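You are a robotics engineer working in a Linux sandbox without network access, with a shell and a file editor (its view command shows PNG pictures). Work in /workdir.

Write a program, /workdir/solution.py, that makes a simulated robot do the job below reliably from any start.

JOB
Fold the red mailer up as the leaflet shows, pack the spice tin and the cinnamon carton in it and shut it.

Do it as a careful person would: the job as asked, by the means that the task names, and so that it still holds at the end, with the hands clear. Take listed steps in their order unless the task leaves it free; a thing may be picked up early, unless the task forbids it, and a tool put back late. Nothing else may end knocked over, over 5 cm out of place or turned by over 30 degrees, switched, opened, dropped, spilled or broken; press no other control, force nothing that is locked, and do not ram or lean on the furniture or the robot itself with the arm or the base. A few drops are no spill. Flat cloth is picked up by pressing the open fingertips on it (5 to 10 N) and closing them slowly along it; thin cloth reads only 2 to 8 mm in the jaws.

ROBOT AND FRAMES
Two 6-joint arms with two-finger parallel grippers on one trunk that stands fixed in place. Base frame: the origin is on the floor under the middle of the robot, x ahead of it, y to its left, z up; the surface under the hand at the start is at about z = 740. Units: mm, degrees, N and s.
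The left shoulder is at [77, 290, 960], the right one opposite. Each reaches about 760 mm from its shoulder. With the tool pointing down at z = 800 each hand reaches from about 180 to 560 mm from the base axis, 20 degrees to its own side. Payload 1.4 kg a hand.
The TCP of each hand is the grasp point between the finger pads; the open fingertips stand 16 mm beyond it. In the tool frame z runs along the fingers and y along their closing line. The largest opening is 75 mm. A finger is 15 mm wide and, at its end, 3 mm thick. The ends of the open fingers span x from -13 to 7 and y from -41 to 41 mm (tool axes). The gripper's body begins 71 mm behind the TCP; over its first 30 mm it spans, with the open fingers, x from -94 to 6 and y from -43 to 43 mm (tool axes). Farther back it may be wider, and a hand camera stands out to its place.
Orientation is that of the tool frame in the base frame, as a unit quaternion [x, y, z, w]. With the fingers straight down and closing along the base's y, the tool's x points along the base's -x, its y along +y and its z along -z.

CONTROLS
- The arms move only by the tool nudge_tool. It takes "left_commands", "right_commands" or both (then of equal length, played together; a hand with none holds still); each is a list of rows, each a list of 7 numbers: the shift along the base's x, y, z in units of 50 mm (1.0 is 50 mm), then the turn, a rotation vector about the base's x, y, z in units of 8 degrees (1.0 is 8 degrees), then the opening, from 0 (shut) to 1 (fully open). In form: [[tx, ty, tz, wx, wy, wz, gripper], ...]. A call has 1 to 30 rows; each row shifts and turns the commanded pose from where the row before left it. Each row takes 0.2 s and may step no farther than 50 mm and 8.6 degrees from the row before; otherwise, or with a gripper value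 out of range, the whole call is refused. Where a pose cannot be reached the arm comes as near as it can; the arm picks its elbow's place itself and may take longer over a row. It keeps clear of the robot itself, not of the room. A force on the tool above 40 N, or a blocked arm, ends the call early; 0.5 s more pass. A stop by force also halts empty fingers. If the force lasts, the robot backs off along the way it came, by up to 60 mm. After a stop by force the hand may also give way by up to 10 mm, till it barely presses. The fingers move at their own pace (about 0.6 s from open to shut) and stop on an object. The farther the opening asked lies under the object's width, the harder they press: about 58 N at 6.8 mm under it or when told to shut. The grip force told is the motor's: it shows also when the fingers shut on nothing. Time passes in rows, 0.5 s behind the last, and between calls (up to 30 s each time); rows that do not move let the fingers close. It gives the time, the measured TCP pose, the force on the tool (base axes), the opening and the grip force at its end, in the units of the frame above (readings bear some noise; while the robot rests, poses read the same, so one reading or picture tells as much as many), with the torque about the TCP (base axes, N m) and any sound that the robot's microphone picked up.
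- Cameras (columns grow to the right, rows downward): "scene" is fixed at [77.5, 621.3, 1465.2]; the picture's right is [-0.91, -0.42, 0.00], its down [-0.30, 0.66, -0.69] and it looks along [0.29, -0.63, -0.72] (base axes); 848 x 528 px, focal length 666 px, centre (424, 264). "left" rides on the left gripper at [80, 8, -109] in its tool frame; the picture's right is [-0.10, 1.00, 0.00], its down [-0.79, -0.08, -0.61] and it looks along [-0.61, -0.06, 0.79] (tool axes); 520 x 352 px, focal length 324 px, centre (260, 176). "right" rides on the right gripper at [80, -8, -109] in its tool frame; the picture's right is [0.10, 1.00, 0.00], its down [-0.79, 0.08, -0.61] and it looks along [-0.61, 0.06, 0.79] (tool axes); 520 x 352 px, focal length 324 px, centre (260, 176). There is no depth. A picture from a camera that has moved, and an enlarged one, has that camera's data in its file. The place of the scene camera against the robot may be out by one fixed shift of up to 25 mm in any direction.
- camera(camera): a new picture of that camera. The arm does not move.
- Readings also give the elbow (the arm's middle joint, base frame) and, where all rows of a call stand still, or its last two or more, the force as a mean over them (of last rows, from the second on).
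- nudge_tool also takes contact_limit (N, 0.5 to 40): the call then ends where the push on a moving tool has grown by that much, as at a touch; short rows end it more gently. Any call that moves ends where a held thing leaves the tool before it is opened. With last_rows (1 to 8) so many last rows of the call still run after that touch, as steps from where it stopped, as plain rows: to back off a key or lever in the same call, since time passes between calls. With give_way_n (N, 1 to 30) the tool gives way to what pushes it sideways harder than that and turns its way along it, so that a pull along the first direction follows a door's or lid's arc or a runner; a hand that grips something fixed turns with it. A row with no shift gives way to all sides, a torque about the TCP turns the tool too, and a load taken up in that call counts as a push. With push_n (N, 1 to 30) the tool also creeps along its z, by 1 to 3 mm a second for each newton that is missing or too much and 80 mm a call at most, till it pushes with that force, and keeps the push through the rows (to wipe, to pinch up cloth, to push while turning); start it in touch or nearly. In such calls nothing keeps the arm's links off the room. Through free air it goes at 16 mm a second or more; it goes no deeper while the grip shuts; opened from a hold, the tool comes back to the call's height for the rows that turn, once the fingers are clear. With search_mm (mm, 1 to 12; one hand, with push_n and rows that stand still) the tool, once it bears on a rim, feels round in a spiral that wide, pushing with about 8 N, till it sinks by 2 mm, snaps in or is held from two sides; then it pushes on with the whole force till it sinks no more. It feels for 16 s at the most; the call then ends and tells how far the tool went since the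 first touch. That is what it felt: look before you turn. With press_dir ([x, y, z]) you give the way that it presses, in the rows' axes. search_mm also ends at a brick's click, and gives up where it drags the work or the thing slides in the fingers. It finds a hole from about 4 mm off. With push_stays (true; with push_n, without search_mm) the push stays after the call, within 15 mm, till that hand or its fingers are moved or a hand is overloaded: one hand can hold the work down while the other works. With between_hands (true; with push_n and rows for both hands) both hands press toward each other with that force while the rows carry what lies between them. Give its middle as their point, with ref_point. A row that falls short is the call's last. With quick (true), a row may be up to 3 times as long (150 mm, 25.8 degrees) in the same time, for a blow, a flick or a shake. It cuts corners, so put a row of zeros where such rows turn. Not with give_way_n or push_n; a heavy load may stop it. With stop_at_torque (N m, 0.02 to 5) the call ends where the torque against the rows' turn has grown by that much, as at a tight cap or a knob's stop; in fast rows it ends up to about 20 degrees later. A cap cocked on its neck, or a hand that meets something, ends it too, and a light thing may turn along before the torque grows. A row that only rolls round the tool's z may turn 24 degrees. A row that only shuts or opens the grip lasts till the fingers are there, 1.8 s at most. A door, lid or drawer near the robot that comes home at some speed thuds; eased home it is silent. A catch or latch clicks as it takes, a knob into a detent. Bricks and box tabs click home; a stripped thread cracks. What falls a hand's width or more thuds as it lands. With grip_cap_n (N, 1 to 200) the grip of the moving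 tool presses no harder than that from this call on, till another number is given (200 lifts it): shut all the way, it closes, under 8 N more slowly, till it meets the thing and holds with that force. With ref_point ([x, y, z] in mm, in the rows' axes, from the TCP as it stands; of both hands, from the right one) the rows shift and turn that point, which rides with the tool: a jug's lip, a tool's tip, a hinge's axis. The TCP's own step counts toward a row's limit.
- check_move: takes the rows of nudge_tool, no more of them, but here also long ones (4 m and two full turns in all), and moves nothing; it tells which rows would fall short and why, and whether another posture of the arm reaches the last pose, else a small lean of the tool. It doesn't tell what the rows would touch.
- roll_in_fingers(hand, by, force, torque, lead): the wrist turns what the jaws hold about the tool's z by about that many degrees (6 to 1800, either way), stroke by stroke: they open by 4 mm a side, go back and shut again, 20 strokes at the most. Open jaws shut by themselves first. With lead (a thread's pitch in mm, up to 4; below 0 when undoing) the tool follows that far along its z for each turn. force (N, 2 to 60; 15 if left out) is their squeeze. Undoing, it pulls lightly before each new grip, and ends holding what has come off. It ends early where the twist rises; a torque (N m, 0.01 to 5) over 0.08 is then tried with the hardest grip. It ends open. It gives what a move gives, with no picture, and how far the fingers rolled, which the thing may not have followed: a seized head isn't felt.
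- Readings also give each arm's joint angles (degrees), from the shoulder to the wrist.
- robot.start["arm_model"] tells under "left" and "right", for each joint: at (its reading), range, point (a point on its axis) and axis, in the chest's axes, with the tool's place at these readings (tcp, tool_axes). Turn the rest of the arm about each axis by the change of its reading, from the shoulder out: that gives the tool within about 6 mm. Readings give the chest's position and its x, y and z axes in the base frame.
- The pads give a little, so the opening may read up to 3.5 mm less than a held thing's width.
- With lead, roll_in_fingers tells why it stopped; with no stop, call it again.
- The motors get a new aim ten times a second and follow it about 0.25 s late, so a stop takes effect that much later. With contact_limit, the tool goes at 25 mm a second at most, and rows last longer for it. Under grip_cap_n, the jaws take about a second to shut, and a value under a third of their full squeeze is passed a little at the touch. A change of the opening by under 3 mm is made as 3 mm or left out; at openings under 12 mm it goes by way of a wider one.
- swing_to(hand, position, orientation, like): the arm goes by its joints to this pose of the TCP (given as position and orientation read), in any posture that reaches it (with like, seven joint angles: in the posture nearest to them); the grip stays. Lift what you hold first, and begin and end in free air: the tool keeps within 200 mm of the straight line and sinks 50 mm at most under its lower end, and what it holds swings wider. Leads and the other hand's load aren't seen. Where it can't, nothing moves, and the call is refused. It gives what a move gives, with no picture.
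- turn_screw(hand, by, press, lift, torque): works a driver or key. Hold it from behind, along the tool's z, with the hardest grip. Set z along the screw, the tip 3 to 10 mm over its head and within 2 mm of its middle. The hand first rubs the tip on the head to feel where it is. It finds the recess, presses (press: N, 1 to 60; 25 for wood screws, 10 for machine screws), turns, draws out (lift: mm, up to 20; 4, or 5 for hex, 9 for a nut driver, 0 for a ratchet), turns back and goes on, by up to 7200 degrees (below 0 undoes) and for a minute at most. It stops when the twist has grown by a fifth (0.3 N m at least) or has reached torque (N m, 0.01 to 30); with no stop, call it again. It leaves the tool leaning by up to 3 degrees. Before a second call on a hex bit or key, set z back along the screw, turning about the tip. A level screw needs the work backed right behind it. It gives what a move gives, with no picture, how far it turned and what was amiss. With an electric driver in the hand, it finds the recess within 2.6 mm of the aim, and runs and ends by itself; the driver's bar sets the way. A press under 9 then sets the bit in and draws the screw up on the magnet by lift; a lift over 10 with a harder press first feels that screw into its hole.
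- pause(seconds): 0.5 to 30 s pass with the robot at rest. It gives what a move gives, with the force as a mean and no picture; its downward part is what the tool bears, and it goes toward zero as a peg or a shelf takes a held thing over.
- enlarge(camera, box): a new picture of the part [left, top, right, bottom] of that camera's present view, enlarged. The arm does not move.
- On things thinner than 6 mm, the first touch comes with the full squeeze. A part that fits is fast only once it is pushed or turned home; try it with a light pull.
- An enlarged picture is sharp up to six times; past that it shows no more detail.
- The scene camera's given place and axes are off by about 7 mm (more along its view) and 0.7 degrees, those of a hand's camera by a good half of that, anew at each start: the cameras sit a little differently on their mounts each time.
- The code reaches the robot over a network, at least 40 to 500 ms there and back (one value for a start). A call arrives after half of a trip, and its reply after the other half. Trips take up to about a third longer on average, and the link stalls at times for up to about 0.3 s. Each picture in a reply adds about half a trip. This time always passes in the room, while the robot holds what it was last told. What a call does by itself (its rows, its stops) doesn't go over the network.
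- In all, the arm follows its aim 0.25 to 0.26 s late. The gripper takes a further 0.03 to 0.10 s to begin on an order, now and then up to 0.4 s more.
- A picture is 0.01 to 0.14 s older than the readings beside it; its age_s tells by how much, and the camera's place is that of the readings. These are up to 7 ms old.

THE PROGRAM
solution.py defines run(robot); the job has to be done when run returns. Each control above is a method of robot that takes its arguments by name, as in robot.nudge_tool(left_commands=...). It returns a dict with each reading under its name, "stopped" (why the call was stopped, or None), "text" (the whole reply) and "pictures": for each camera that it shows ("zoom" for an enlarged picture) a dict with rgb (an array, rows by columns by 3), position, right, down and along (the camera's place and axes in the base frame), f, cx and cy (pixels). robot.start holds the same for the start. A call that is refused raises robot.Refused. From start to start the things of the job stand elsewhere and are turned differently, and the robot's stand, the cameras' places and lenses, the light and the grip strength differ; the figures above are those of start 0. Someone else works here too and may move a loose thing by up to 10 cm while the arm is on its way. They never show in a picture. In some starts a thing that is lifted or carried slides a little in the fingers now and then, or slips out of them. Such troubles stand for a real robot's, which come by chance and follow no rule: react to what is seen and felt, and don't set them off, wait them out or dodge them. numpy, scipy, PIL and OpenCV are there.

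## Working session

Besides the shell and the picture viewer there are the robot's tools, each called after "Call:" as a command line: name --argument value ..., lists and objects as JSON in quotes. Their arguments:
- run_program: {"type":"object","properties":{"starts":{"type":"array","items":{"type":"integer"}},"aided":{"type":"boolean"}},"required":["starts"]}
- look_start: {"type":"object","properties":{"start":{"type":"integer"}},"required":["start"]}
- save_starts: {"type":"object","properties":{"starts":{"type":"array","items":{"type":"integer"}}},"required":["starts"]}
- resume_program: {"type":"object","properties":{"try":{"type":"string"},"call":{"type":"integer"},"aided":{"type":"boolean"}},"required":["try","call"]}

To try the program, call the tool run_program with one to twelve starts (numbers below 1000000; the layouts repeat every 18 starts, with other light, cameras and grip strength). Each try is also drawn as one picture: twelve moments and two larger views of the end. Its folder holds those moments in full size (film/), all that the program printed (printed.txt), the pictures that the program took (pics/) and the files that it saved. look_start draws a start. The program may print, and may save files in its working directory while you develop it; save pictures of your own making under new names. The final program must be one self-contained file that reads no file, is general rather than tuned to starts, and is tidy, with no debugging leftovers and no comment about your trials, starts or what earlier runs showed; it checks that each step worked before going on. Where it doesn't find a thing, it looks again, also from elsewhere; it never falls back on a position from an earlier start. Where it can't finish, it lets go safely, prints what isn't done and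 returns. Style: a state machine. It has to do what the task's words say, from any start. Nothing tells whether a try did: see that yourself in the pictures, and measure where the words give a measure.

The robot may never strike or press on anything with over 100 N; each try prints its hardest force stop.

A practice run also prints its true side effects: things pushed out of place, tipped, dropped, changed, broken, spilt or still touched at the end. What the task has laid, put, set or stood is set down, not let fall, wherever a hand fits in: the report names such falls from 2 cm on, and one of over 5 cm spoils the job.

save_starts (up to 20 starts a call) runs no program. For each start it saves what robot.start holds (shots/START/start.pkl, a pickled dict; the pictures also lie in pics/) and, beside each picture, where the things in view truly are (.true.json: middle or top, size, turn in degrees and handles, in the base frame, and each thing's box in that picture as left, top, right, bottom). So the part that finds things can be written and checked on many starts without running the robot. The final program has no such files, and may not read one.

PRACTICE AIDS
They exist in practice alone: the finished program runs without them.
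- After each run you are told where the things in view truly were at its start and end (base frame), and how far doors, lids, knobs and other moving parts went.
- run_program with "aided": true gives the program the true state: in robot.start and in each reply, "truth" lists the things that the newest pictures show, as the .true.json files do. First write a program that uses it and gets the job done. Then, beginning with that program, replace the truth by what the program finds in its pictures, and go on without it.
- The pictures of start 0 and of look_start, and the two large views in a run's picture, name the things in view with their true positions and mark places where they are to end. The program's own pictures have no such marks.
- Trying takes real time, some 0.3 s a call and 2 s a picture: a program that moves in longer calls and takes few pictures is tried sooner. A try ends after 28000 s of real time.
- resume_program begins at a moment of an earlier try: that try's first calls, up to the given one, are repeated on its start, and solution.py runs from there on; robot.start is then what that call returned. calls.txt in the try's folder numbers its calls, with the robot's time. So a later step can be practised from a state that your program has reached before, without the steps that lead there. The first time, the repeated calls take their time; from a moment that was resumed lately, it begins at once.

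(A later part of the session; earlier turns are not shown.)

```bash
cd /workdir; cat src/d_hands.py
```

```text
# ---------------------------------------------------------------- hand poses
# Poses in the mailer's frame are written for the left hand; `Hands.at` mirrors them for the right.

BENCH = vec(385, 0, 0)
FLIP = np.diag([1.0, -1, 1, 1])
SETTING_TIME = 4


def flat_hand(lean, swing=0.0, forward=0.0):
    """Fingers closing along v and camera to the front; tipped to the front, leant out, then swung round to the front."""
    return rot(Z, swing) @ rot(X, -lean) @ rot(Y, -forward) @ DOWN


def edge_hand(lean, forward=0.0):
    """Fingers closing along u and camera to the side; leant out to the side, then to the front."""
    return rot(Y, -forward) @ rot(X, -lean) @ frame(-Z, Y)


def overhand(lean):
    """Like edge_hand, but with the camera on the inner side, where the fingers have their straight edge."""
    return edge_hand(lean) @ rot(Z, 180)


def tip_at(point, rotation, tip=TIP):
    return pose(np.asarray(point, float) - rotation @ tip, rotation)


def finger(rotation, direction, opening=OPEN):
    """The tip, in the tool's frame, of the finger that lies farther in this direction."""
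    return TIP + np.sign(rotation[:, 1] @ direction) * opening / 2 * Y


def standing(u, v, rotation):
    """The pose with the fingertips' lower corner on the card."""
    return tip_at((u, v, CARD), rotation, vec(0.5 - 5.5 * np.sign(rotation[2, 0]), 0, TIP[2]))


def front_hold(angle, radius=26):
    """The pose that pinches the front wall, standing at this angle, with the fingertips this far from its crease."""
    return about(vec(-HALF_DEPTH, 0, CARD / 2), Y, angle - 90) @ tip_at((-HALF_DEPTH, 58, radius), edge_hand(30))


def upright_by(angle):
    """The direction that is tipped by this angle from straight up toward the front."""
    return vec(-sin(angle), 0, cos(angle))


def on_lid(angle, radius, v, out=CARD / 2):
    """A point on the outside of the lid, lowered by this angle, this far from its hinge."""
    return vec(HALF_DEPTH, v, HEIGHT + CARD / 2) + radius * upright_by(angle) + out * upright_by(angle - 90)


def raised(T, height):
    return pose(height * Z) @ T


def backed(T, distance):
    """The pose drawn back along the fingers."""
    return T @ pose(-distance * Z)


def down(newtons):
    return -newtons * Z


def laid(place, height=0.0):
    return pose((*place[:2], TABLE + height), rot(Z, place[2]))


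def grasp(lean):
    """The pose, in a pack's frame, that holds it across its middle, leaning toward the camera's side."""
    return tip_at((0, 0, 6), flat_hand(0, 0, lean))


def bearing(hand, place):
    """The direction, in degrees, in which this arm reaches out to a place."""
    return np.degrees(np.arctan2(place[1] - SIGN[hand] * 300, place[0] - 60))


def nearer_hand(place):
    return "left" if place[1] > 0 else "right"


def easiest(options, ease, enough=10):
    """The first option that is easy enough, or else the one that comes nearest to that."""
    return max(options, key=lambda option: min(ease(option), enough))


# ---------------------------------------------------------------- moves and looks that the steps share

class Hands:
    def __init__(self, robot):
        self.rig = Rig(robot)
        self.holder = None
        self.last_seen = {}

    @property
    def belief(self):
        return self.rig.belief

    def angle(self, crease):
        return self.belief.angles[crease]

    def at(self, hand, T):
        return self.belief.box @ (T if hand == "left" else FLIP @ T @ FLIP)

    def towards(self, hand, direction):
        return self.belief.box[:3, :3] @ (vec(1, SIGN[hand], 1) * direction)

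    def room(self, hand, *poses):
        return min(room(hand, self.at(hand, T)) for T in poses)

    def unturned(self, hand):
        """The turn that takes most of the mailer's heading out of a hand's pose."""
        return rot(Z, -0.6 * SIGN[hand] * self.belief.place[2])

    def is_at(self, place, shift, turn):
        miss = self.belief.place - place
        return np.hypot(*miss[:2]) < shift and abs(miss[2]) < turn

    def go(self, hand, *poses, **options):
        return self.rig.path(hand).to(*[self.at(hand, T) for T in poses], **options)

    def swing(self, hand, goal, **options):
        """The path to a pose in the base frame that rolls the wrist the way its joint can go."""
        path = self.rig.path(hand)
        start = path.last[0]
        _, _, axes, angles = arm_posture(hand, start)
        roll = arm_posture(hand, goal)[3][5] - angles[5]
        if abs(roll) > 110:
            path.to(pose((start + goal)[:3, 3] / 2, rot(axes[5], roll / 2) @ start[:3, :3]), **options)
        return path.to(goal, **options)

    def press(self, hand, T, newtons, grip=SHUT):
        """The path that comes down gently on the card at T and presses on it."""
        return (self.go(hand, raised(T, 70), grip=grip).to(self.at(hand, raised(T, 12)))
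                .to(self.at(hand, raised(T, -2)), step=5).to(self.at(hand, T), push=down(newtons)))

    def braced(self, path):
        """Plays one hand's path while the other, which holds the mailer, counters its sideways push."""
        T, opening, force = self.rig.row[OTHER[path.hand]]
        rows = [(T, opening, force * Z - push * (1, 1, 0)) for _, _, push in path.rows]
        self.rig.run(path, Path(OTHER[path.hand], rows[-1], rows))

    def rise(self, hand, height):
        path = self.rig.path(hand)
        return path.to(path.last[0]).to(raised(path.last[0], height))

    def let_go(self, hand):
        """Opens a hand a little and draws it back along its fingers, then up."""
        rig = self.rig
        rig.restart(hand, min(rig.width(hand) + 12, OPEN))
        start = rig.row[hand][0]
        rig.try_run(rig.path(hand).stay(0.6), grip_cap_n=200)
        if start[2, 3] < TABLE + 190:
            ways = [[backed(start, back), raised(backed(start, back), up)] for back in (70, 35, 0) for up in (90, 50, 20)]
            rig.try_run(rig.path(hand).to(*easiest(ways, lambda way: min(room(hand, T) for T in way), 2), step=20))

    # ------------------------------------------------------------ the mailer

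    def lookout(self, hand):
        return tip_at((0, 215, 160), self.unturned(hand) @ edge_hand(4))

    def measure(self, views, shift, expected):
        """Fits the mailer's place and the creases named, each given as (expected, least, most). Tells if it fits."""
        belief, before = self.belief, copy.deepcopy(self.belief)
        creases = {name.replace("_", " "): angles for name, angles in expected.items()}
        for name, (angle, _, _) in creases.items():
            belief.expect_angle(name, angle, 5)
        belief.expect_place(belief.place, min(shift, 40), min(shift / 3, 10))
        if shift > 40:
            belief.expect_place(belief.search_place(views, belief.place, shift, 54), 40, 10)
        for _ in range(2 if creases else 1):
            if 8 < shift <= 40:
                belief.expect_place(belief.search_place(views, belief.place, 42, 18), 6, 2)
            for name, (_, least, most) in creases.items():
                belief.scan_angle(views, name, np.arange(least, most + 1, 4.0))
        fits = [belief.fit(view, belief.search_place([view], belief.place, 42, 6) if shift > 40 else None) for view in views]
        if any(share > 0.6 and count > 40 for share, count in fits):
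            return True
        self.rig.belief = before
        return False

    def inspect(self, hands=HANDS, shift=6, **expected):
        views = [self.rig.look(hand) for hand in hands]
        if not (self.measure(views, shift, expected) or self.measure(views, 30, expected)):
            raise Snag("the mailer is not where or as it should be")

    def look_over(self, **options):
        self.rig.run(*[self.swing(hand, self.at(hand, self.lookout(hand)), grip=SHUT) for hand in HANDS])
        self.inspect(**options)

    def look_at_lid(self, **expected):
        self.rig.run(*[self.go(hand, tip_at((10, 215, 215), edge_hand(14)), grip=SHUT) for hand in HANDS])
        self.inspect(shift=12, **expected)

    def overview(self, x=340, y=140, yaw=0, lean=0):
        """Takes both hands high over the table and gives their pictures."""
        goals = {hand: pose((x, SIGN[hand] * y, 1000), flat_hand(0, SIGN[hand] * yaw, lean)) for hand in HANDS}
        self.rig.run(*[self.swing(hand, goals[hand], grip=OPEN) for hand in HANDS])
        return [self.rig.look(hand) for hand in HANDS]

    def find_mailer(self, **expected):
        for viewpoint in ((340, 140), (330, 260, -70, 5), (290, 150, -20, -8)):
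            views = self.overview(*viewpoint) + [self.rig.look("scene")]
            for view in views[:2]:
                self.belief.sight_fingertips(view)
            if self.measure(views, 224, expected):
                return views
        raise Snag("the mailer is nowhere to be seen")

    def hold_front(self, hand, angle=86):
        """Pinches the front wall upright and presses the mailer down on the bench; the other hand then lets go of it."""
        rig, belief, before = self.rig, self.belief, self.holder
        if before == hand:
            return
        first = min(self.angle("front"), angle)
        rig.run(self.go(hand, pose(80 * upright_by(90 - first)) @ front_hold(first), grip=40)
                .to(self.at(hand, front_hold(first)), step=25).stay(1.0, grip=SHUT))
        if not 0.8 < rig.width(hand) < 6:
            raise Snag("the front wall is not in the jaws")
        if before is None and not (first > 80 and self.is_at(BENCH, 22, 5)):
            rig.run(self.go(hand, front_hold(angle), push=down(4)))
            belief.expect_place(BENCH, 8, 3)
            belief.expect_angle("front", angle, 0.5)
            rig.run(self.go(hand, front_hold(angle), push=down(3), step=10, turn=3))
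        rig.run(self.go(hand, front_hold(angle), push=down(18)))
        self.release_front()
        self.holder = hand

    def release_front(self):
        if self.holder:
            path, self.holder = self.rig.path(self.holder), None
            self.rig.run(path.to(path.last[0]).stay(0.6, grip=40).to(raised(path.last[0], 80)))

    def prise(self, hand, flap, edge, outward, camera_side, tip_back, most):
        """One open finger pins the card, the other pinches a flat flap's edge and rocks it up; it stays a little raised."""
        rig, gap = self.rig, 6
        upright = rot(np.cross(Z, camera_side), tip_back) @ frame(-Z, camera_side)
        pin, bite = edge + (gap - OPEN) * outward + CARD * Z, OPEN - gap

        def rocked(angle, opening=OPEN):
            return tip_at(pin, rot(np.cross(outward, Z), angle) @ upright, finger(upright, -outward, opening) + 4 * X)

        def pinching(angle, opening):
            return trim @ self.at(hand, rocked(angle, opening))

        most = next((a for a in range(most, 16, -4) if self.room(hand, rocked(a)) > 5), 16)
        rig.run(self.go(hand, raised(rocked(0), 100), raised(rocked(0), 60), grip=OPEN))
        self.inspect([hand], 8)
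        for attempt in range(5):
            if self.angle(flap) > 7:
                return
            rig.run(self.go(hand, raised(rocked(-2), 12), step=25))
            trim = pose(rig.lag(hand) * (1, 1, 0))
            for level, angle in ((-2.2 - 0.8 * (attempt % 2), 20), (-1.0, most)):
                path = rig.path(hand).to(pinching(level, OPEN), step=5, push=rig.row[hand][2])
                path.to(path.last[0], push=down(12)).to(pinching(level, bite), push=down(12), grip=bite - 3).stay(0.8)
                path.to(pinching(0.5, bite), push=down(12), grip=bite - 22, turn=1.5)
                path.to(pinching(angle, bite - angle / 8), push=down(12)).stay(0.2)
                rig.try_run(path, grip_cap_n=7)
                rig.try_run(rig.path(hand).stay(0.4, grip=OPEN).to(pinching(angle / 2, OPEN), push=down(6)))
            rig.run(self.rise(hand, 15).to(self.at(hand, raised(rocked(0), 60))), grip_cap_n=200)
            self.inspect([hand], 4, **{flap: (9, 0, 60)})
        require(self.angle(flap) > 7, f"the {flap} does not come off the table")

    def take_wing(self, hand, beside):
        """Pinches a wing of the upright lid, while the other hand plays the path beside."""
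        hold = self.wing_hold(self.angle("back"), min(self.angle(hand + " wing"), 20))
        self.rig.run(self.go(hand, pose((-50, 30, 0)) @ backed(hold, 60), backed(hold, 60), grip=OPEN), beside)
        self.rig.run(self.go(hand, hold, step=25).stay(1.0, grip=SHUT))
        require(0.8 < self.rig.width(hand) < 8, "the lid's wing is not in the jaws")
        return hold

    def wing_hold(self, back, wing):
        poses = panel_poses({"back": back, "lid": self.angle("lid"), "left wing": wing})
        return poses["left wing"] @ tip_at((188, 108, CARD / 2), rot(Y, 90) @ edge_hand(50))

    def leave_wing(self, hand, hold):
        outside = backed(hold, 60)
        self.rig.run(self.rig.path(hand).stay(0.4, grip=OPEN).to(self.at(hand, outside), self.at(hand, pose((-60, 30, 0)) @ outside)))

    # ------------------------------------------------------------ the packs

    def stand_by(self, hand):
        return self.swing(hand, pose((350, SIGN[hand] * 270, 930), flat_hand(0, -SIGN[hand] * 45)), grip=OPEN)

    def in_mailer(self, place):
        """A pack's place in the mailer's frame."""
        u, v, _ = apply(inv(self.belief.box), (*place[:2], TABLE))
        return vec(u, v, (place[2] - self.belief.place[2]) % 180)

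    def is_inside(self, place):
        return self.angle("front") > 80 and (abs(self.in_mailer(place)[:2]) < (HALF_DEPTH, HALF_WIDTH)).all()

    def grip_for(self, hand, place):
        """How best to take a pack: the place with its heading turned to suit the wrist, the lean, and the room left."""
        def ease(option):
            hold = laid(option[0]) @ grasp(option[1])
            return min(room(hand, hold), room(hand, raised(hold, 45)), 12 + option[1])

        options = [(vec(*place[:2], place[2] + turn), lean) for lean in (14, 22, 8, 30, 0, -10) for turn in (0, 180)]
        best = easiest(options, ease)
        return (*best, ease(best))

    def close_look(self, ware, place):
        """Brings a hand's camera over a place and gives what it sees of the pack."""
        hand = nearer_hand(place)
        if self.is_inside(place):
            self.rig.run(self.go(hand, self.lookout(hand), tip_at((-15, 40, 140), edge_hand(8)), grip=OPEN))
            view = self.rig.look(hand)
            self.rig.run(self.go(hand, self.lookout(hand)))
            return ware.sight(view, CARD)
        turned, lean, _ = self.grip_for(hand, place)
        headings = (turned[2], bearing(hand, place), bearing(hand, place) - SIGN[hand] * 60)
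        viewpoints = [laid((*place[:2], heading)) @ grasp(tilt) @ pose((back, 0, -105))
                      for back in (50, 100, 150) for heading in headings for tilt in (min(lean, 14), 20, -10)]
        viewpoint = easiest(viewpoints, lambda T: room(hand, T), 6)
        self.rig.run(self.swing(hand, viewpoint, grip=OPEN))
        return ware.sight(self.rig.look(hand))

    def clues(self, ware):
        """Places where the pack may be: where it was last, then what ever more pictures show."""
        if ware.name in self.last_seen:
            yield self.last_seen[ware.name]
        for viewpoint in ((330, 330, 0, -12), (340, 200, 50, -15), (330, 260, -70, 5), (280, 400, -60, -5)):
            views = self.overview(*viewpoint) + [self.rig.look("scene")]
            for place, misfit in sorted((ware.sight(view) for view in views), key=lambda sighting: sighting[1]):
                if place is not None:
                    yield place

    def find(self, ware):
        """The pack's place, as a hand's camera sees it from close by."""
        for place in self.clues(ware):
            for _ in range(3):
                if not (170 < place[0] < 760 and abs(place[1]) < 680):
                    break
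                aim, (place, misfit) = place, self.close_look(ware, place)
                if place is None:
                    break
                if misfit < 2.5 and nearer_hand(aim) == nearer_hand(place) and np.linalg.norm((place - aim)[:2]) < 45:
                    self.last_seen[ware.name] = place
                    return place
        raise Snag(f"the {ware.name} is nowhere to be seen")

    def rake(self, hand, place):
        """Presses shut fingertips on a pack that is out of reach and draws it nearer. Gives where it should then be."""
        way = -vec(cos(bearing(hand, place)), sin(bearing(hand, place)), 0)
        distance = easiest(range(30, 121, 15), lambda far: self.grip_for(hand, place + far * way)[2], 14)
        touches = [laid((*place[:2], bearing(hand, place))) @ tip_at((0, 0, Ware.THICK), flat_hand(-SIGN[hand] * lean, -SIGN[hand] * 90))
                   for lean in (20, 35, 50, 60)]
        touch = easiest(touches, lambda T: min(room(hand, T), room(hand, raised(T, 40))))
        drawn = pose(distance * way) @ touch
        self.rig.run(self.swing(hand, raised(touch, 40), grip=SHUT).to(raised(touch, 8), step=15).to(touch, step=4, push=down(5))
                     .to(drawn, step=8, push=down(5) + 2 * way).stay(0.2).to(raised(drawn, 50), step=15))
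        return place + distance * way

    def take(self, hand, ware, hold, opening=OPEN):
        """Shuts the jaws on a pack at this pose of the base frame and lifts it a little."""
        rig = self.rig
        rig.run(self.swing(hand, raised(hold, 45), grip=opening).to(hold, step=10))
        require(rig.lag(hand)[2] > -8, f"a finger came down on the {ware.name}")
        rig.run(rig.path(hand).stay(1.4, grip=SHUT), grip_cap_n=20)
        self.carry(ware, rig.path(hand).to(raised(hold, 22), step=10))

    def carry(self, ware, path):
        self.rig.run(path, carrying=True)
        require(abs(self.rig.width(path.hand) - ware.width) < 7, f"the {ware.name} is not in the jaws")

    def set_down(self, hand, ware, T, spread):
        """Lowers the pack until it bears, opens the jaws by this much and draws them out along the fingers."""
        self.rig.run(self.rig.path(hand).to(T, step=5, push=down(3)).stay(0.4))
        self.rig.run(self.rig.path(hand).stay(0.6, grip=ware.width + spread).to(backed(T, 25), step=8).to(backed(T, 70), step=15), grip_cap_n=200)
```

```bash
cd /workdir; cat src/e_job.py
```

```text
# ---------------------------------------------------------------- hand poses in the mailer's frame
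# Poses are written for the left hand; `Job.at` mirrors them for the right.

HOLD = 4
BENCH = vec(385, 0, 0)
FLIP = np.diag([1.0, -1, 1, 1])


def flat_hand(lean, swing=0.0, forward=0.0):
    """Fingers closing along v and camera to the front; tipped to the front, leant out, then swung round to the front."""
    return rot(Z, swing) @ rot(X, -lean) @ rot(Y, -forward) @ DOWN


def edge_hand(lean, forward=0.0):
    """Fingers closing along u and camera to the side; leant out to the side, then to the front."""
    return rot(Y, -forward) @ rot(X, -lean) @ frame(-Z, Y)


def overhand(lean):
    """Like edge_hand, but with the camera on the inner side, where the fingers have their straight edge."""
    return edge_hand(lean) @ rot(Z, 180)


def tip_at(point, rotation, tip=TIP):
    return pose(np.asarray(point, float) - rotation @ tip, rotation)


def finger(rotation, direction, opening=OPEN):
    """The tip, in the tool's frame, of the finger that lies farther in this direction."""
    return TIP + np.sign(rotation[:, 1] @ direction) * opening / 2 * Y


def standing(u, v, rotation):
    """The pose with the fingertips' lower corner on the card."""
    return tip_at((u, v, CARD), rotation, vec(0.5 - 5.5 * np.sign(rotation[2, 0]), 0, TIP[2]))


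def front_hold(angle, radius):
    """The pose that pinches the front wall, standing at this angle, with the fingertips this far from its crease."""
    return about(vec(-HALF_DEPTH, 0, CARD / 2), Y, angle - 90) @ tip_at((-HALF_DEPTH, 58, radius), edge_hand(30))


def upright_by(angle):
    """The direction that is tipped by this angle from straight up toward the front."""
    return vec(-sin(angle), 0, cos(angle))


def on_lid(angle, radius, v, out=CARD / 2):
    """A point on the outside of the lid, lowered by this angle, this far from its hinge."""
    return vec(HALF_DEPTH, v, HEIGHT + CARD / 2) + radius * upright_by(angle) + out * upright_by(angle - 90)


def raised(T, height):
    return pose(height * Z) @ T


def down(newtons):
    return -newtons * Z


# ---------------------------------------------------------------- the job

class Job:
    def __init__(self, robot):
        self.rig = Rig(robot)

    @property
    def belief(self):
        return self.rig.belief

    def at(self, hand, T):
        return self.belief.box @ (T if hand == "left" else FLIP @ T @ FLIP)

    def towards(self, hand, direction):
        return self.belief.box[:3, :3] @ (vec(1, SIGN[hand], 1) * direction)

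    def room(self, hand, poses):
        return min(room(hand, self.at(hand, T)) for T in poses)

    def easiest(self, hand, options, poses):
        """The first option whose poses are within easy reach, or else the one that comes nearest to that."""
        return max(options, key=lambda option: min(self.room(hand, poses(option)), 10))

    def unturned(self, hand):
        """The turn that takes most of the mailer's heading out of a hand's pose."""
        return rot(Z, -0.6 * SIGN[hand] * self.belief.place[2])

    def go(self, hand, *poses, **options):
        return self.rig.path(hand).to(*[self.at(hand, T) for T in poses], **options)

    def press(self, hand, T, newtons, grip=SHUT):
        """The path that comes down gently on the card at T and presses on it."""
        return (self.go(hand, raised(T, 70), grip=grip).to(self.at(hand, raised(T, 12)))
                .to(self.at(hand, raised(T, -2)), step=5).to(self.at(hand, T), push=down(newtons)))

    def braced(self, path):
        """Plays one hand's path while the other, which holds the mailer down, counters its sideways push."""
        T, opening, force = self.rig.row[OTHER[path.hand]]
        rows = [(T, opening, force * Z - push * (1, 1, 0)) for _, _, push in path.rows]
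        self.rig.run(path, Path(OTHER[path.hand], rows[-1], rows))

    def rise(self, hand, height):
        path = self.rig.path(hand)
        return path.to(path.last[0]).to(raised(path.last[0], height))

    def lookout(self, hand):
        return tip_at((0, 215, 160), self.unturned(hand) @ edge_hand(4))

    def inspect(self, hands=HANDS, shift=6, **expected):
        """Looks at the mailer and measures its place and the creases named, each given as (expected, least, most)."""
        belief, ranges = self.belief, {name.replace("_", " "): angles for name, angles in expected.items()}
        for name, (angle, _, _) in ranges.items():
            belief.expect_angle(name, angle, 5)
        views = [self.rig.look(hand) for hand in hands]
        belief.expect_place(belief.place, shift, shift / 3)
        for _ in range(2):
            if shift > 8:
                belief.expect_place(belief.search_place(views, belief.place, 42, 18), 6, 2)
            for name, (_, least, most) in ranges.items():
                belief.scan_angle(views, name, np.arange(least, most + 1, 4.0))
        return [belief.fit(view) for view in views]

    def look_over(self, **options):
        self.rig.run(*[self.go(hand, self.lookout(hand), grip=SHUT) for hand in HANDS])
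        return self.inspect(**options)

    def prise(self, hand, flap, edge, outward, camera_side, tip_back, most):
        """One open finger pins the card, the other pinches a flat flap's edge and rocks it up; it stays a little raised."""
        rig, gap = self.rig, 6
        upright = rot(np.cross(Z, camera_side), tip_back) @ frame(-Z, camera_side)
        pin, bite = edge + (gap - OPEN) * outward + CARD * Z, OPEN - gap

        def rocked(angle, opening=OPEN):
            return tip_at(pin, rot(np.cross(outward, Z), angle) @ upright, finger(upright, -outward, opening) + 4 * X)

        most = next((a for a in range(most, 16, -4) if self.room(hand, [rocked(a)]) > 5), 16)
        rig.run(self.go(hand, raised(rocked(0), 100), raised(rocked(0), 60), grip=OPEN))
        self.inspect([hand], 8)
        for attempt in range(5):
            rig.run(self.go(hand, raised(rocked(-2), 12), step=25))
            trim = pose(rig.lag(hand) * (1, 1, 0))
            for level, angle in ((-2.2 - 0.8 * (attempt % 2), 20), (-1.0, most)):
                def pinching(tilt, opening):
                    return trim @ self.at(hand, rocked(tilt, opening))

                path = rig.path(hand).to(pinching(level, OPEN), step=5, push=rig.row[hand][2])
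                path.to(path.last[0], push=down(12)).to(pinching(level, bite), push=down(12), grip=bite - 3).stay(0.8)
                path.to(pinching(0.5, bite), push=down(12), grip=bite - 22, turn=1.5)
                path.to(pinching(angle, bite - angle / 8), push=down(12)).stay(0.2)
                rig.try_run(path, grip_cap_n=7)
                rig.try_run(rig.path(hand).stay(0.4, grip=OPEN).to(pinching(angle / 2, OPEN), push=down(6)))
            rig.run(self.rise(hand, 15).to(self.at(hand, raised(rocked(0), 60))), grip_cap_n=200)
            self.inspect([hand], 4, **{flap: (9, 0, 60)})
            if self.belief.angles[flap] > 7:
                return
        raise Snag(f"the {flap} does not come off the table")

    # ------------------------------------------------------------ states

    def survey(self):
        rig, belief = self.rig, self.belief
        rig.run(*[rig.path(hand).to(pose((340, SIGN[hand] * 140, 1000), DOWN), grip=OPEN) for hand in HANDS])
        views = [rig.look(hand) for hand in HANDS] + [rig.look("scene")]
        for view in views[:2]:
            belief.sight_fingertips(view)
        belief.expect_place(belief.search_place(views, (380, 0, 0), 224, 54), 40, 10)
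        for view in views:
            belief.fit(view, belief.search_place([view], belief.place, 42, 6))
        nearest = min(solid[..., 0].min() for solid in folded_slabs(belief.box, {}))
        self.bench = vec(max(405, nearest + 130), 0, 0)
        return "prise_wing"

    def draw_near(self):
        """Both hands press lightly on the floor and draw the blank toward the robot."""
        spot, pull = standing(-5, 68, edge_hand(33)), pose(-50 * X)
        self.rig.run(*[self.press(hand, spot, 6).to(pull @ self.at(hand, spot), step=6, push=down(6) - 3 * X).stay(0.2)
                       .to(pull @ self.at(hand, raised(spot, 60))) for hand in HANDS])
        self.belief.expect_place(self.belief.place - (35, 0, 0), 20, 5)
        self.look_over(shift=20)
        return "prise_wing"

    def prise_wing(self):
        hand = min(HANDS, key=lambda side: np.linalg.norm(self.at(side, pose((190, 143, 0)))[:2, 3] - (77, SIGN[side] * 290)))
        back = next((b for b in (5, 12, 20) if self.room(hand, [tip_at((190, 110, 12), flat_hand(-a, 0, b)) for a in (0, 22)]) > 5), None)
        if back is None:
            return "draw_near"
        self.worker = hand
        self.rig.run(*[self.go(side, tip_at((-10, 130, 150), self.unturned(side) @ edge_hand(15))) for side in HANDS])
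        self.prise(hand, hand + " wing", vec(190, 143.3, 0), Y, -X, back, 40)
        return "raise_back"

    def raise_back(self):
        """The lower open finger slides under the raised wing and swings the lid and the back wall up."""
        rig, hand, holder = self.rig, self.worker, OTHER[self.worker]
        fan = next((f for f in (0, 10, 20, 30, 40) if self.room(hand, [tip_at((195, 100, 32), flat_hand(54, 0, f))]) > 12), 48)

        def scoop(angle, v, z=0):
            rotation = rot(Y, -0.35 * angle) @ flat_hand(54, 0, fan * (1 - angle / 130))
            return tip_at((HALF_DEPTH + 133 * cos(angle), v, z + 133 * sin(angle)), rotation, finger(rotation, -Z))

        rig.run(self.go(hand, scoop(0, 156, 70), scoop(0, 156, 15), grip=OPEN),
                self.press(holder, standing(-25, 55, self.unturned(holder) @ edge_hand(28)), 14))
        rig.run(self.go(hand, scoop(0, 154, 3), step=5).to(self.at(hand, scoop(0, 130, 3)), self.at(hand, scoop(0, 102, 6)), step=8))
        rig.run(self.go(hand, scoop(8, 96), scoop(18, 90), scoop(30, 85), step=12))
        rig.run(self.go(hand, *[scoop(a, 85) for a in (45, 60, 72, 84, 94)], step=30).stay(1.5))
        rig.run(self.go(hand, *[scoop(a, 85) for a in (76, 56, 36)], scoop(36, 170)))
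        rig.run(self.rise(holder, 60), self.go(hand, tip_at((90, 190, 150), flat_hand(40, 20))))
        self.look_over(shift=12, back=(45, 0, 72), lid=(5, -8, 32), **{hand + " wing": (20, 0, 60)})
        return "stand_back"

    def bend_back(self, newtons):
        """A fingertip behind the lid bends the back wall over the floor, then presses on the wall itself with this force."""
        rig, hand, holder = self.rig, self.worker, OTHER[self.worker]
        first = self.belief.angles["back"] - 18

        def behind(angle, v=65, radius=None, swings=None, lean=50):
            swing = np.interp(angle, (first, 135), swings or (first_swing, last_swing))
            radius = radius or np.interp(angle, (30, 70, 100, 135), (110, 125, 125, 90))
            return tip_at((HALF_DEPTH + radius * cos(angle), v, radius * sin(angle)), flat_hand(lean, swing))

        first_swing = self.easiest(hand, (0, 15, 30, 45), lambda s: [behind(first, v, None, (s, s)) for v in (65, 175)])
        last_swing = self.easiest(hand, (0, -15, -30, -45), lambda s: [behind(150, 65, None, (s, s))])
        stand = self.easiest(holder, [standing(-8, 188, rot(Z, s) @ edge_hand(38)) for s in (0, 10, -10, 20, -20, 30, -30)],
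                             lambda T: [T, raised(T, 70)])
        rig.run(self.go(hand, tip_at((50, 190, 140), flat_hand(30, first_swing)), behind(first, 175), grip=SHUT),
                self.press(holder, stand, 22, grip=OPEN))
        path = self.go(hand, *[behind(a) for a in np.linspace(first, 135, 7)], step=30)
        if newtons:
            path.to(self.at(hand, behind(133, 72, 50, lean=56)), step=10, push=down(5)).stay(0.4)
            path.to(self.at(hand, behind(146, 72, 53, lean=56)), push=self.towards(hand, newtons * vec(-0.15, 0, -1)))
        self.braced(path)
        rig.wait(6 if newtons else 1)
        if newtons:
            self.braced(self.go(hand, behind(140, 72, 53, lean=56), push=down(6))
                        .to(*[self.at(hand, behind(a, 78, 50, lean=62)) for a in (115, 92, 66)], self.at(hand, behind(62, 185, 56, lean=62)), step=20))
        else:
            self.braced(self.go(hand, *[behind(a) for a in (120, 105, 85, 64)], behind(64, 180)))
        rig.run(self.rise(holder, 60), self.go(hand, tip_at((60, 210, 130), flat_hand(40, first_swing))))
        self.look_over(shift=12, back=(85 if newtons else 70, 0, 100), lid=(5, -8, 32), **{hand + " wing": (25, 0, 60)},
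                       **{side + " back ear": (-8, -40, 8) for side in HANDS if newtons})

    def stand_back(self):
        self.bend_back(0)
        return "centre"

    def crease_back(self):
        """The side walls only roll over the back ears if the back wall stands all but upright by itself."""
        self.bend_back(21)
        return "lean_back"

    def wing_hold(self, hand, **angles):
        """The pose that pinches a wing of the lid, folded as it is now but for the angles given."""
        angles = {**self.belief.angles, "wing": min(self.belief.angles[hand + " wing"], 20), **angles}
        wing = panel_poses({**angles, "left wing": angles["wing"]})["left wing"]
        return wing @ tip_at((188, 108, CARD / 2), rot(Y, 90) @ edge_hand(50))

    def take_wing(self, hand, beside):
        hold = self.wing_hold(hand)
        self.rig.run(self.go(hand, pose((-50, 30, 0)) @ hold @ pose(-60 * Z), hold @ pose(-60 * Z), grip=OPEN), beside)
        self.rig.run(self.go(hand, hold, step=25).stay(1.0, grip=SHUT))
        return hold

    def leave_wing(self, hand, hold):
        outside = hold @ pose(-60 * Z)
        self.rig.run(self.rig.path(hand).stay(0.4, grip=OPEN).to(self.at(hand, outside), self.at(hand, pose((-60, 30, 0)) @ outside)))

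    def lean_back(self):
        """Straightens the raised wing and eases the lid back, both out of the way of the work on the walls."""
        rig, hand, holder = self.rig, self.worker, OTHER[self.worker]
        self.take_wing(hand, self.press(holder, standing(-20, 188, edge_hand(38)), 14, grip=OPEN))
        straight = self.wing_hold(hand, back=95, wing=-10)
        leant = tip_at((122, 108, 118), edge_hand(55, 8))
        rig.run(self.go(hand, straight, step=15).stay(0.6).stay(0.6, grip=OPEN).to(self.at(hand, leant), step=20).stay(0.4)
                .to(self.at(hand, pose(-30 * X) @ leant), step=20))
        self.leave_wing(hand, pose(-30 * X) @ leant)
        rig.run(self.rise(holder, 60))
        self.look_over(back=(72, 56, 100), **{hand + " wing": (0, -24, 40)})
        return "raise_front"

    def centre(self):
        """Carries the mailer by a wing to where both hands can work on it."""
        rig, hand, belief = self.rig, self.worker, self.belief
        hold = self.take_wing(hand, self.go(OTHER[hand], tip_at((-50, 200, 170), self.unturned(OTHER[hand]) @ edge_hand(10))))
        start = self.at(hand, raised(hold, 18))
        belief.expect_place(self.bench, 20, 8)
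< truncated lines 288-303 >
...angle), 58, radius * sin(angle)), rotation, finger(rotation, -X))

        path = self.go(hand, raised(behind(4, 74), 50), raised(behind(4, 74), 10)).to(self.at(hand, behind(4, 72)), step=5)
        path.to(self.at(hand, behind(5, 56)), step=8)
        for angle in (18, 35, 52, 70, 84, 96):
            path.to(self.at(hand, behind(angle, np.interp(angle, (18, 60), (53, 48)))), step=6,
                    push=self.towards(hand, min(4 + angle / 9, 9) * vec(sin(angle), 0, cos(angle))))
        self.braced(path.stay(1.6))
        self.braced(self.go(hand, behind(70, 50), behind(45, 52), front_hold(70, 28), grip=66, step=12))
        rig.run(self.rise(holder, 90))
        rig.run(self.go(hand, front_hold(70, 26), push=down(4)).stay(1.0, grip=SHUT))
        rig.run(self.go(hand, *[front_hold(a, 26) for a in (92, 104)], push=down(5)), self.go(holder, raised(front_hold(86, 26), 70) @ pose(-60 * Z), self.lookout(holder)))
        rig.wait(3)
        self.belief.expect_place(BENCH, 8, 3)
        rig.run(self.go(hand, front_hold(86, 26), push=down(3), step=10).to(self.at(hand, front_hold(86, 26)), push=down(18)))
        self.belief.expect_angle("front", 86, 0.5)
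        self.inspect([holder], 8, back=(72, 56, 96))
        return "right_ears"

    def hold_front(self, hand, angle=86):
        """Pinches the front wall upright and presses the mailer down on the table."""
        rig, hold = self.rig, front_hold(angle, 26)
        rig.run(self.go(hand, raised(hold, 80), grip=40).to(self.at(hand, hold), step=25).stay(1.0, grip=SHUT)
                .to(self.at(hand, hold), push=down(18)))

    def release_front(self, hand):
        path = self.rig.path(hand)
        self.rig.run(path.to(path.last[0]).stay(0.6, grip=40).to(raised(path.last[0], 80)))

    def fold_ears(self, hand):
        """A fingertip bends both ears of one side well past square."""
        rig = self.rig
        for wall, end in (("front", -1), ("back", 1)):
            def behind(angle, radius=43, gap=4):
                sway = np.interp(angle, (20, 60, 100, 130), (6, 0, 2, 10)) if wall == "back" else 0
                swing = np.interp(angle, (10, 120), (10, 42) if wall == "back" else (0, 18))
                hinge, radius = vec(end * HALF_DEPTH + sway, 95, 31), radius - 5 * (angle > 110)
                return tip_at(hinge + radius * vec(-end * sin(angle), cos(angle), 0) + gap * vec(end * cos(angle), sin(angle), 0),
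                              flat_hand(57, swing))

            start = behind(0, 40, 36 if wall == "front" else 50)
            path = self.go(hand, pose((0, 60, 30)) @ start, grip=SHUT).to(self.at(hand, start), step=30)
            for angle in (10, 35, 60, 80, 100, 122, 145):
                path.to(self.at(hand, behind(angle)), step=14, push=self.towards(hand, -3 * vec(end * cos(angle), sin(angle), 0)))
            rig.run(path)
            rig.wait(HOLD)
            missed = np.linalg.norm(rig.lag(hand)) > 18
            rig.run(self.go(hand, behind(115), behind(85), behind(65, 44, 20), tip_at((end * 10, 185, 50), flat_hand(57, 10))))
            if missed:
                raise Snag(f"the {hand} {wall} ear did not fold")
            self.belief.expect_angle(f"{hand} {wall} ear", 88, 3)
        rig.run(self.go(hand, self.lookout(hand)))
        self.inspect([hand], back=(72, 56, 96))

    def prop_back(self, hand):
        def behind(u, v=85):
            return tip_at((u, v, 34), flat_hand(67, 2))

        self.rig.run(self.go(hand, raised(behind(60, 205), 50), behind(104, 170), behind(104), grip=SHUT)
                     .to(self.at(hand, behind(62)), step=12, push=self.towards(hand, -6 * X)).stay(1.0)
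                     .to(self.at(hand, behind(95)), self.at(hand, behind(90, 185)), self.at(hand, raised(behind(30, 205), 40))))

    def right_ears(self):
        self.fold_ears("right")
        return "left_ears"

    def left_ears(self):
        self.hold_front("right")
        self.release_front("left")
        self.fold_ears("left")
        return "left_wall"

    def roll_wall(self, hand):
        """Swings a side flap up and rolls it over the ears with one finger while the other keeps the outer wall upright."""
        rig, holder, u = self.rig, OTHER[hand], -22
        held = rig.row[holder][0]
        tilted = about(self.at(holder, pose((0, HALF_WIDTH, 0)))[:3, 3], SIGN[hand] * self.belief.box[:3, 0], 10) @ held

        def jaws(v, z, lean, opening):
            rotation = flat_hand(lean, 0, 22)
            return self.at(hand, tip_at((u, v, z), rotation, finger(rotation, -Y, opening)))

        def pushing(newtons, angle):
            return self.towards(hand, newtons * vec(0, -sin(angle), cos(angle)))

        rig.run(rig.path(holder).to(held, push=down(3)).to(tilted, turn=3, push=down(3)),
                rig.path(hand).to(jaws(246, 110, 45, 0), jaws(246, 30, 45, 0), grip=SHUT).to(jaws(244, 12, 45, 0), step=10))
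        rig.run(rig.path(hand).to(jaws(203, 12, 48, 0), step=12))
        rig.run(rig.path(holder).to(held, turn=3, push=down(3)).to(held, push=down(18)))
        path = rig.path(hand)
        for angle, opening in ((15, 0), (30, 0), (45, 0), (62, 58), (78, 58), (92, 58)):
            path.to(jaws(HALF_WIDTH + 105 * cos(angle), 105 * sin(angle), 50, opening), step=12, grip=opening, push=pushing(2.5, angle))
        rig.run(path)
        path = rig.path(hand)
        for roll, lean, opening, newtons in ((22, 56, 58, 4), (45, 56, 59, 5), (68, 46, 59, 5), (90, 32, 57, 4), (106, 25, 53, 4),
                                             (122, 17, 46, 4), (137, 9, 38, 3), (152, 2, 29, 2), (163, 2, 20, 0), (172, 5, 13, 0)):
            v, z = vec(95, 66) + 44 * vec(-sin(roll), cos(roll)) + 4 * vec(cos(roll), sin(roll))
            path.to(jaws(v, z, lean, opening), step=6, turn=4, grip=opening, push=pushing(newtons, 90 + min(roll, 90)))
            if roll in (45, 90, 122, 152):
                rig.run(path)
                path = rig.path(hand)
        rig.run(path.to(jaws(90, 25, 7, 9), turn=3, grip=SHUT).stay(1.2))
        if rig.width(hand) > 13:
            rig.run(rig.path(hand).to(jaws(90, 27, 13, 9), turn=3).stay(0.8))
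        clicks = rig.clicks
        rig.run(rig.path(hand).to(jaws(91, 26, 0, 9), turn=3, push=down(12)), grip_cap_n=32)
        for lean in (-7, -14, -20):
            rig.run(rig.path(hand).to(jaws(91, 26, lean, 9 - 0.4 * lean), turn=3, push=down(12)).stay(0.4))
        rig.run(rig.path(hand).to(jaws(91, 28, -8, 12), turn=3).stay(0.6, grip=36).to(jaws(78, 110, 0, 36), step=30), grip_cap_n=200)
        for name in ("outer", "top", "inner"):
            self.belief.expect_angle(f"{hand} {name}", 90, 0.3)
        for wall in ("front", "back"):
            self.belief.expect_angle(f"{hand} {wall} ear", 90, 0.3)

    def left_wall(self):
        self.prop_back("left")
        self.roll_wall("left")
        return "right_wall"

    def right_wall(self):
        self.hold_front("left")
        self.release_front("right")
        self.roll_wall("right")
        self.release_front("left")
        self.look_over(back=(85, 68, 96))
        return "fold_tuck"

    def look_at_lid(self, **expected):
        self.rig.run(*[self.go(hand, tip_at((10, 215, 215), edge_hand(14)), grip=SHUT) for hand in HANDS])
        self.inspect(shift=12, **expected)

    def turning_over(self):
        return tip_at((10, 225, 165), flat_hand(25))

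    def fold_tuck(self):
        """One hand pinches the upright lid while a fingertip of the other bends the tuck flap over."""
        rig, hand, holder = self.rig, "right", "left"
        hold = tip_at((HALF_DEPTH, 58, 132), overhand(60))
        outside = hold @ pose(-105 * Z)

        crease = vec(HALF_DEPTH, 25, HEIGHT + LID + CARD / 2)

        def jaws(tip, opening, forward=0):
            rotation = edge_hand(55, forward)
            return tip_at(tip, rotation, finger(rotation, -X, opening))

        def given():
            return rig.tool(holder) @ inv(self.at(holder, hold))

        rig.run(self.go(holder, self.turning_over(), outside, grip=50), self.go(hand, jaws(crease + (35, 130, 46), 0), grip=SHUT))
        rig.run(self.go(holder, hold, step=25).stay(1.0, grip=SHUT))
        rig.run(self.go(hand, jaws(crease + (35, 0, 46), 0), jaws(crease + (12, 0, 46), 0, 5), step=20))
        angle, newtons = 0, 5
        for _ in range(18):
            goal = min(angle + 20, 102)
            tip = crease + np.interp(goal, (20, 70), (45, 37)) * upright_by(goal) + 3 * upright_by(goal - 90)
            opening = max(HALF_DEPTH + 8 - tip[0], 0)
            T = self.at(hand, jaws(tip, opening, np.interp(goal, (20, 70), (5, -12))))
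            self.braced(rig.path(hand).to(given() @ T, step=8, grip=opening, push=self.towards(hand, newtons * upright_by(goal + 90))))
            u, _, z = apply(inv(given() @ self.belief.box) @ rig.tool(hand), finger(T[:3, :3], -X, rig.width(hand))) - crease
            angle, before = (np.degrees(np.arctan2(-u, z)) + 90) % 360 - 86, angle
            newtons = np.clip(newtons + (14 - (angle - before)) / 8, 3, 11)
            DEV.log(f"angle {angle:.0f} r {np.hypot(u, z):.0f} N {newtons:.1f}")
            if not 20 < np.hypot(u, z) < 62:
                raise Snag("the fingertip slid off the tuck flap")
            if angle > 92:
                break
        free = jaws(crease + (-30, 0, 60), opening, -5)
        self.braced(rig.path(hand).to(given() @ self.at(hand, free), step=12).to(self.at(hand, free @ pose(-110 * Z))))
        rig.run(rig.path(holder).stay(0.6, grip=50).to(*[self.at(holder, T) for T in (outside, self.turning_over())]))
        self.look_at_lid(tuck=(55, 0, 120), lid=(0, -20, 20))
        return "right_wing"

    def fold_wing(self, hand):
        """One finger carries the wing round to the lid's front while the other stays behind the lid."""
        rig, holder = self.rig, OTHER[hand]

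        def jaws(u, v, opening):
            rotation = overhand(55)
            return tip_at((u, v, 116), rotation, finger(rotation, -X, opening))

        self.hold_front(holder, 90)
        self.inspect([hand], 5, lid=(0, -12, 12))
        start = jaws(HALF_DEPTH + 30, 125, 0)
        path = self.go(hand, self.turning_over(), start @ pose(-70 * Z), start, grip=SHUT)
        for angle in (0, 25, 50, 75, 100, 125, 145, 160):
            u, v = vec(HALF_DEPTH, 87) + np.interp(angle, (25, 60, 100, 140), (38, 35, 35, 42)) * vec(-sin(angle), cos(angle)) + 4 * vec(cos(angle), sin(angle))
            opening = max(HALF_DEPTH + 8 - u, 0) if angle < 160 else 14
            path.to(self.at(hand, jaws(min(u, HALF_DEPTH + 8) if angle < 160 else 48, v, opening)), step=10, grip=opening,
                    push=self.towards(hand, -4 * sin(min(angle * 2, 90)) * (angle < 140) * vec(cos(angle), sin(angle), 0)))
            if angle in (25, 75, 125, 160):
                rig.run(path, grip_cap_n=25)
                path = rig.path(hand)
        rig.wait(HOLD)
        free = jaws(HALF_DEPTH + 6 - OPEN, 50, OPEN)
        rig.run(self.go(hand, free, grip=OPEN, step=9).to(*[self.at(hand, T) for T in (free @ pose(-120 * Z), self.turning_over())]), grip_cap_n=200)
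        self.release_front(holder)
        self.look_at_lid(tuck=(self.belief.angles["tuck"], 0, 120), lid=(0, -20, 20), **{hand + " wing": (92, 0, 120)})

    def right_wing(self):
        self.fold_wing("right")
        return "left_wing"

    def left_wing(self):
        self.fold_wing("left")
        return "lower_lid"

    def lower_lid(self):
        """The fold between lid and tuck flap goes deep into the open jaws, which bear down on it and bend the lid over."""
        rig, hand = self.rig, "left"

        def cradle(lid, gap=1, back=0):
            rotation = edge_hand(35, lid)
            return tip_at(on_lid(lid, LID + CARD / 2, 55, CARD / 2 + gap), rotation, finger(rotation, X) * Y + (6, 0, back - 71))

        first = self.belief.angles["lid"]
        rig.run(self.go(hand, raised(cradle(first, 11, 125), 10), cradle(first, 11, 125), grip=OPEN))
        rig.run(self.go(hand, cradle(first, 11, 20), step=15).to(self.at(hand, cradle(first, 3)), step=8, push=down(3)))
        for lid, newtons in ((first, 12), (12, 12), (24, 10), (36, 7), (48, 5)):
            rig.run(self.go(hand, cradle(lid), step=8, turn=4, push=down(newtons)))
        rig.run(self.go(hand, cradle(44), push=down(2)).to(self.at(hand, cradle(26, 6, 5)), turn=4).to(self.at(hand, cradle(26, 8, 125)), step=25))
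        self.look_at_lid(lid=(28, 0, 64), tuck=(self.belief.angles["tuck"], 40, 120))
        return "shut_lid"

    def shut_lid(self):
        """The jaws straddle the fold between lid and tuck flap, and squeeze the flap inward as they bring the lid down."""
        rig, hand, holder, corner = self.rig, "left", "right", vec(4, 0, 0)

        def straddle(lid, tuck):
            rotation = edge_hand(35, np.clip(lid + tuck / 2 - 95, -15, 42))
            tip = on_lid(lid, LID, -8, 0) + 34 * upright_by(lid + tuck) + CARD / 2 * upright_by(lid + tuck - 90)
            opening = 68 * cos(tuck / 2) + CARD * sin(tuck / 2)
            return tip_at(tip, rotation, corner + finger(rotation, -X, opening)), opening

        def pressing(lid, forward=-8):
            rotation = edge_hand(35, forward)
            return tip_at(on_lid(lid, 80, -5), rotation, corner + finger(rotation, X, 50))

        def backing(u, v):
            return tip_at((u, v, 42), flat_hand(67))

        lid, tuck = 22, 54
        start, opening = straddle(lid, tuck)
        rig.run(self.go(holder, raised(backing(60, 205), 60), backing(95, 150), backing(80, 2), grip=SHUT),
                self.go(hand, raised(start, 50), grip=opening))
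        rig.run(self.go(holder, backing(63, 2), step=5), self.go(hand, raised(start, 8), step=12))
        rest, extra, backed = tuck, np.zeros(3), rig.tool(holder)[:3, 3]
        for lid, tuck in ((lid, tuck), (33, 62), (42, 72), (45, 84), (47, 96), (50, 110), (59, 110), (68, 108)):
            T, opening = straddle(lid, tuck)
            push = -self.towards(hand, (tuck - rest) / 12 * upright_by(lid + 5))
            for _ in range(4):
                given = pose((rig.tool(holder)[:3, 3] - backed) * X)
                self.braced(rig.path(hand).to(given @ self.at(hand, T), step=6, turn=4, grip=opening, push=push + extra))
                if np.linalg.norm(rig.lag(hand)) < 3.5:
                    break
                extra = extra + 0.2 * rig.lag(hand)
            DEV.log(f"{lid} {tuck} push {push} extra {extra}")
        self.braced(self.go(hand, pressing(73, 10), grip=50, push=down(4)))
        rig.run(self.go(hand, pressing(82), step=6, push=down(6)))
        rig.run(self.go(hand, pressing(90), step=6, push=down(10)).stay(1.0))
        rig.wait(HOLD)
        rig.run(self.go(hand, pressing(82), pressing(66), step=2), grip_cap_n=200)
        rig.wait(20)
        return None

    def step(self, state):
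        return getattr(self, state)()

    def work(self, state="survey"):
        while state:
            state = self.step(state)
```

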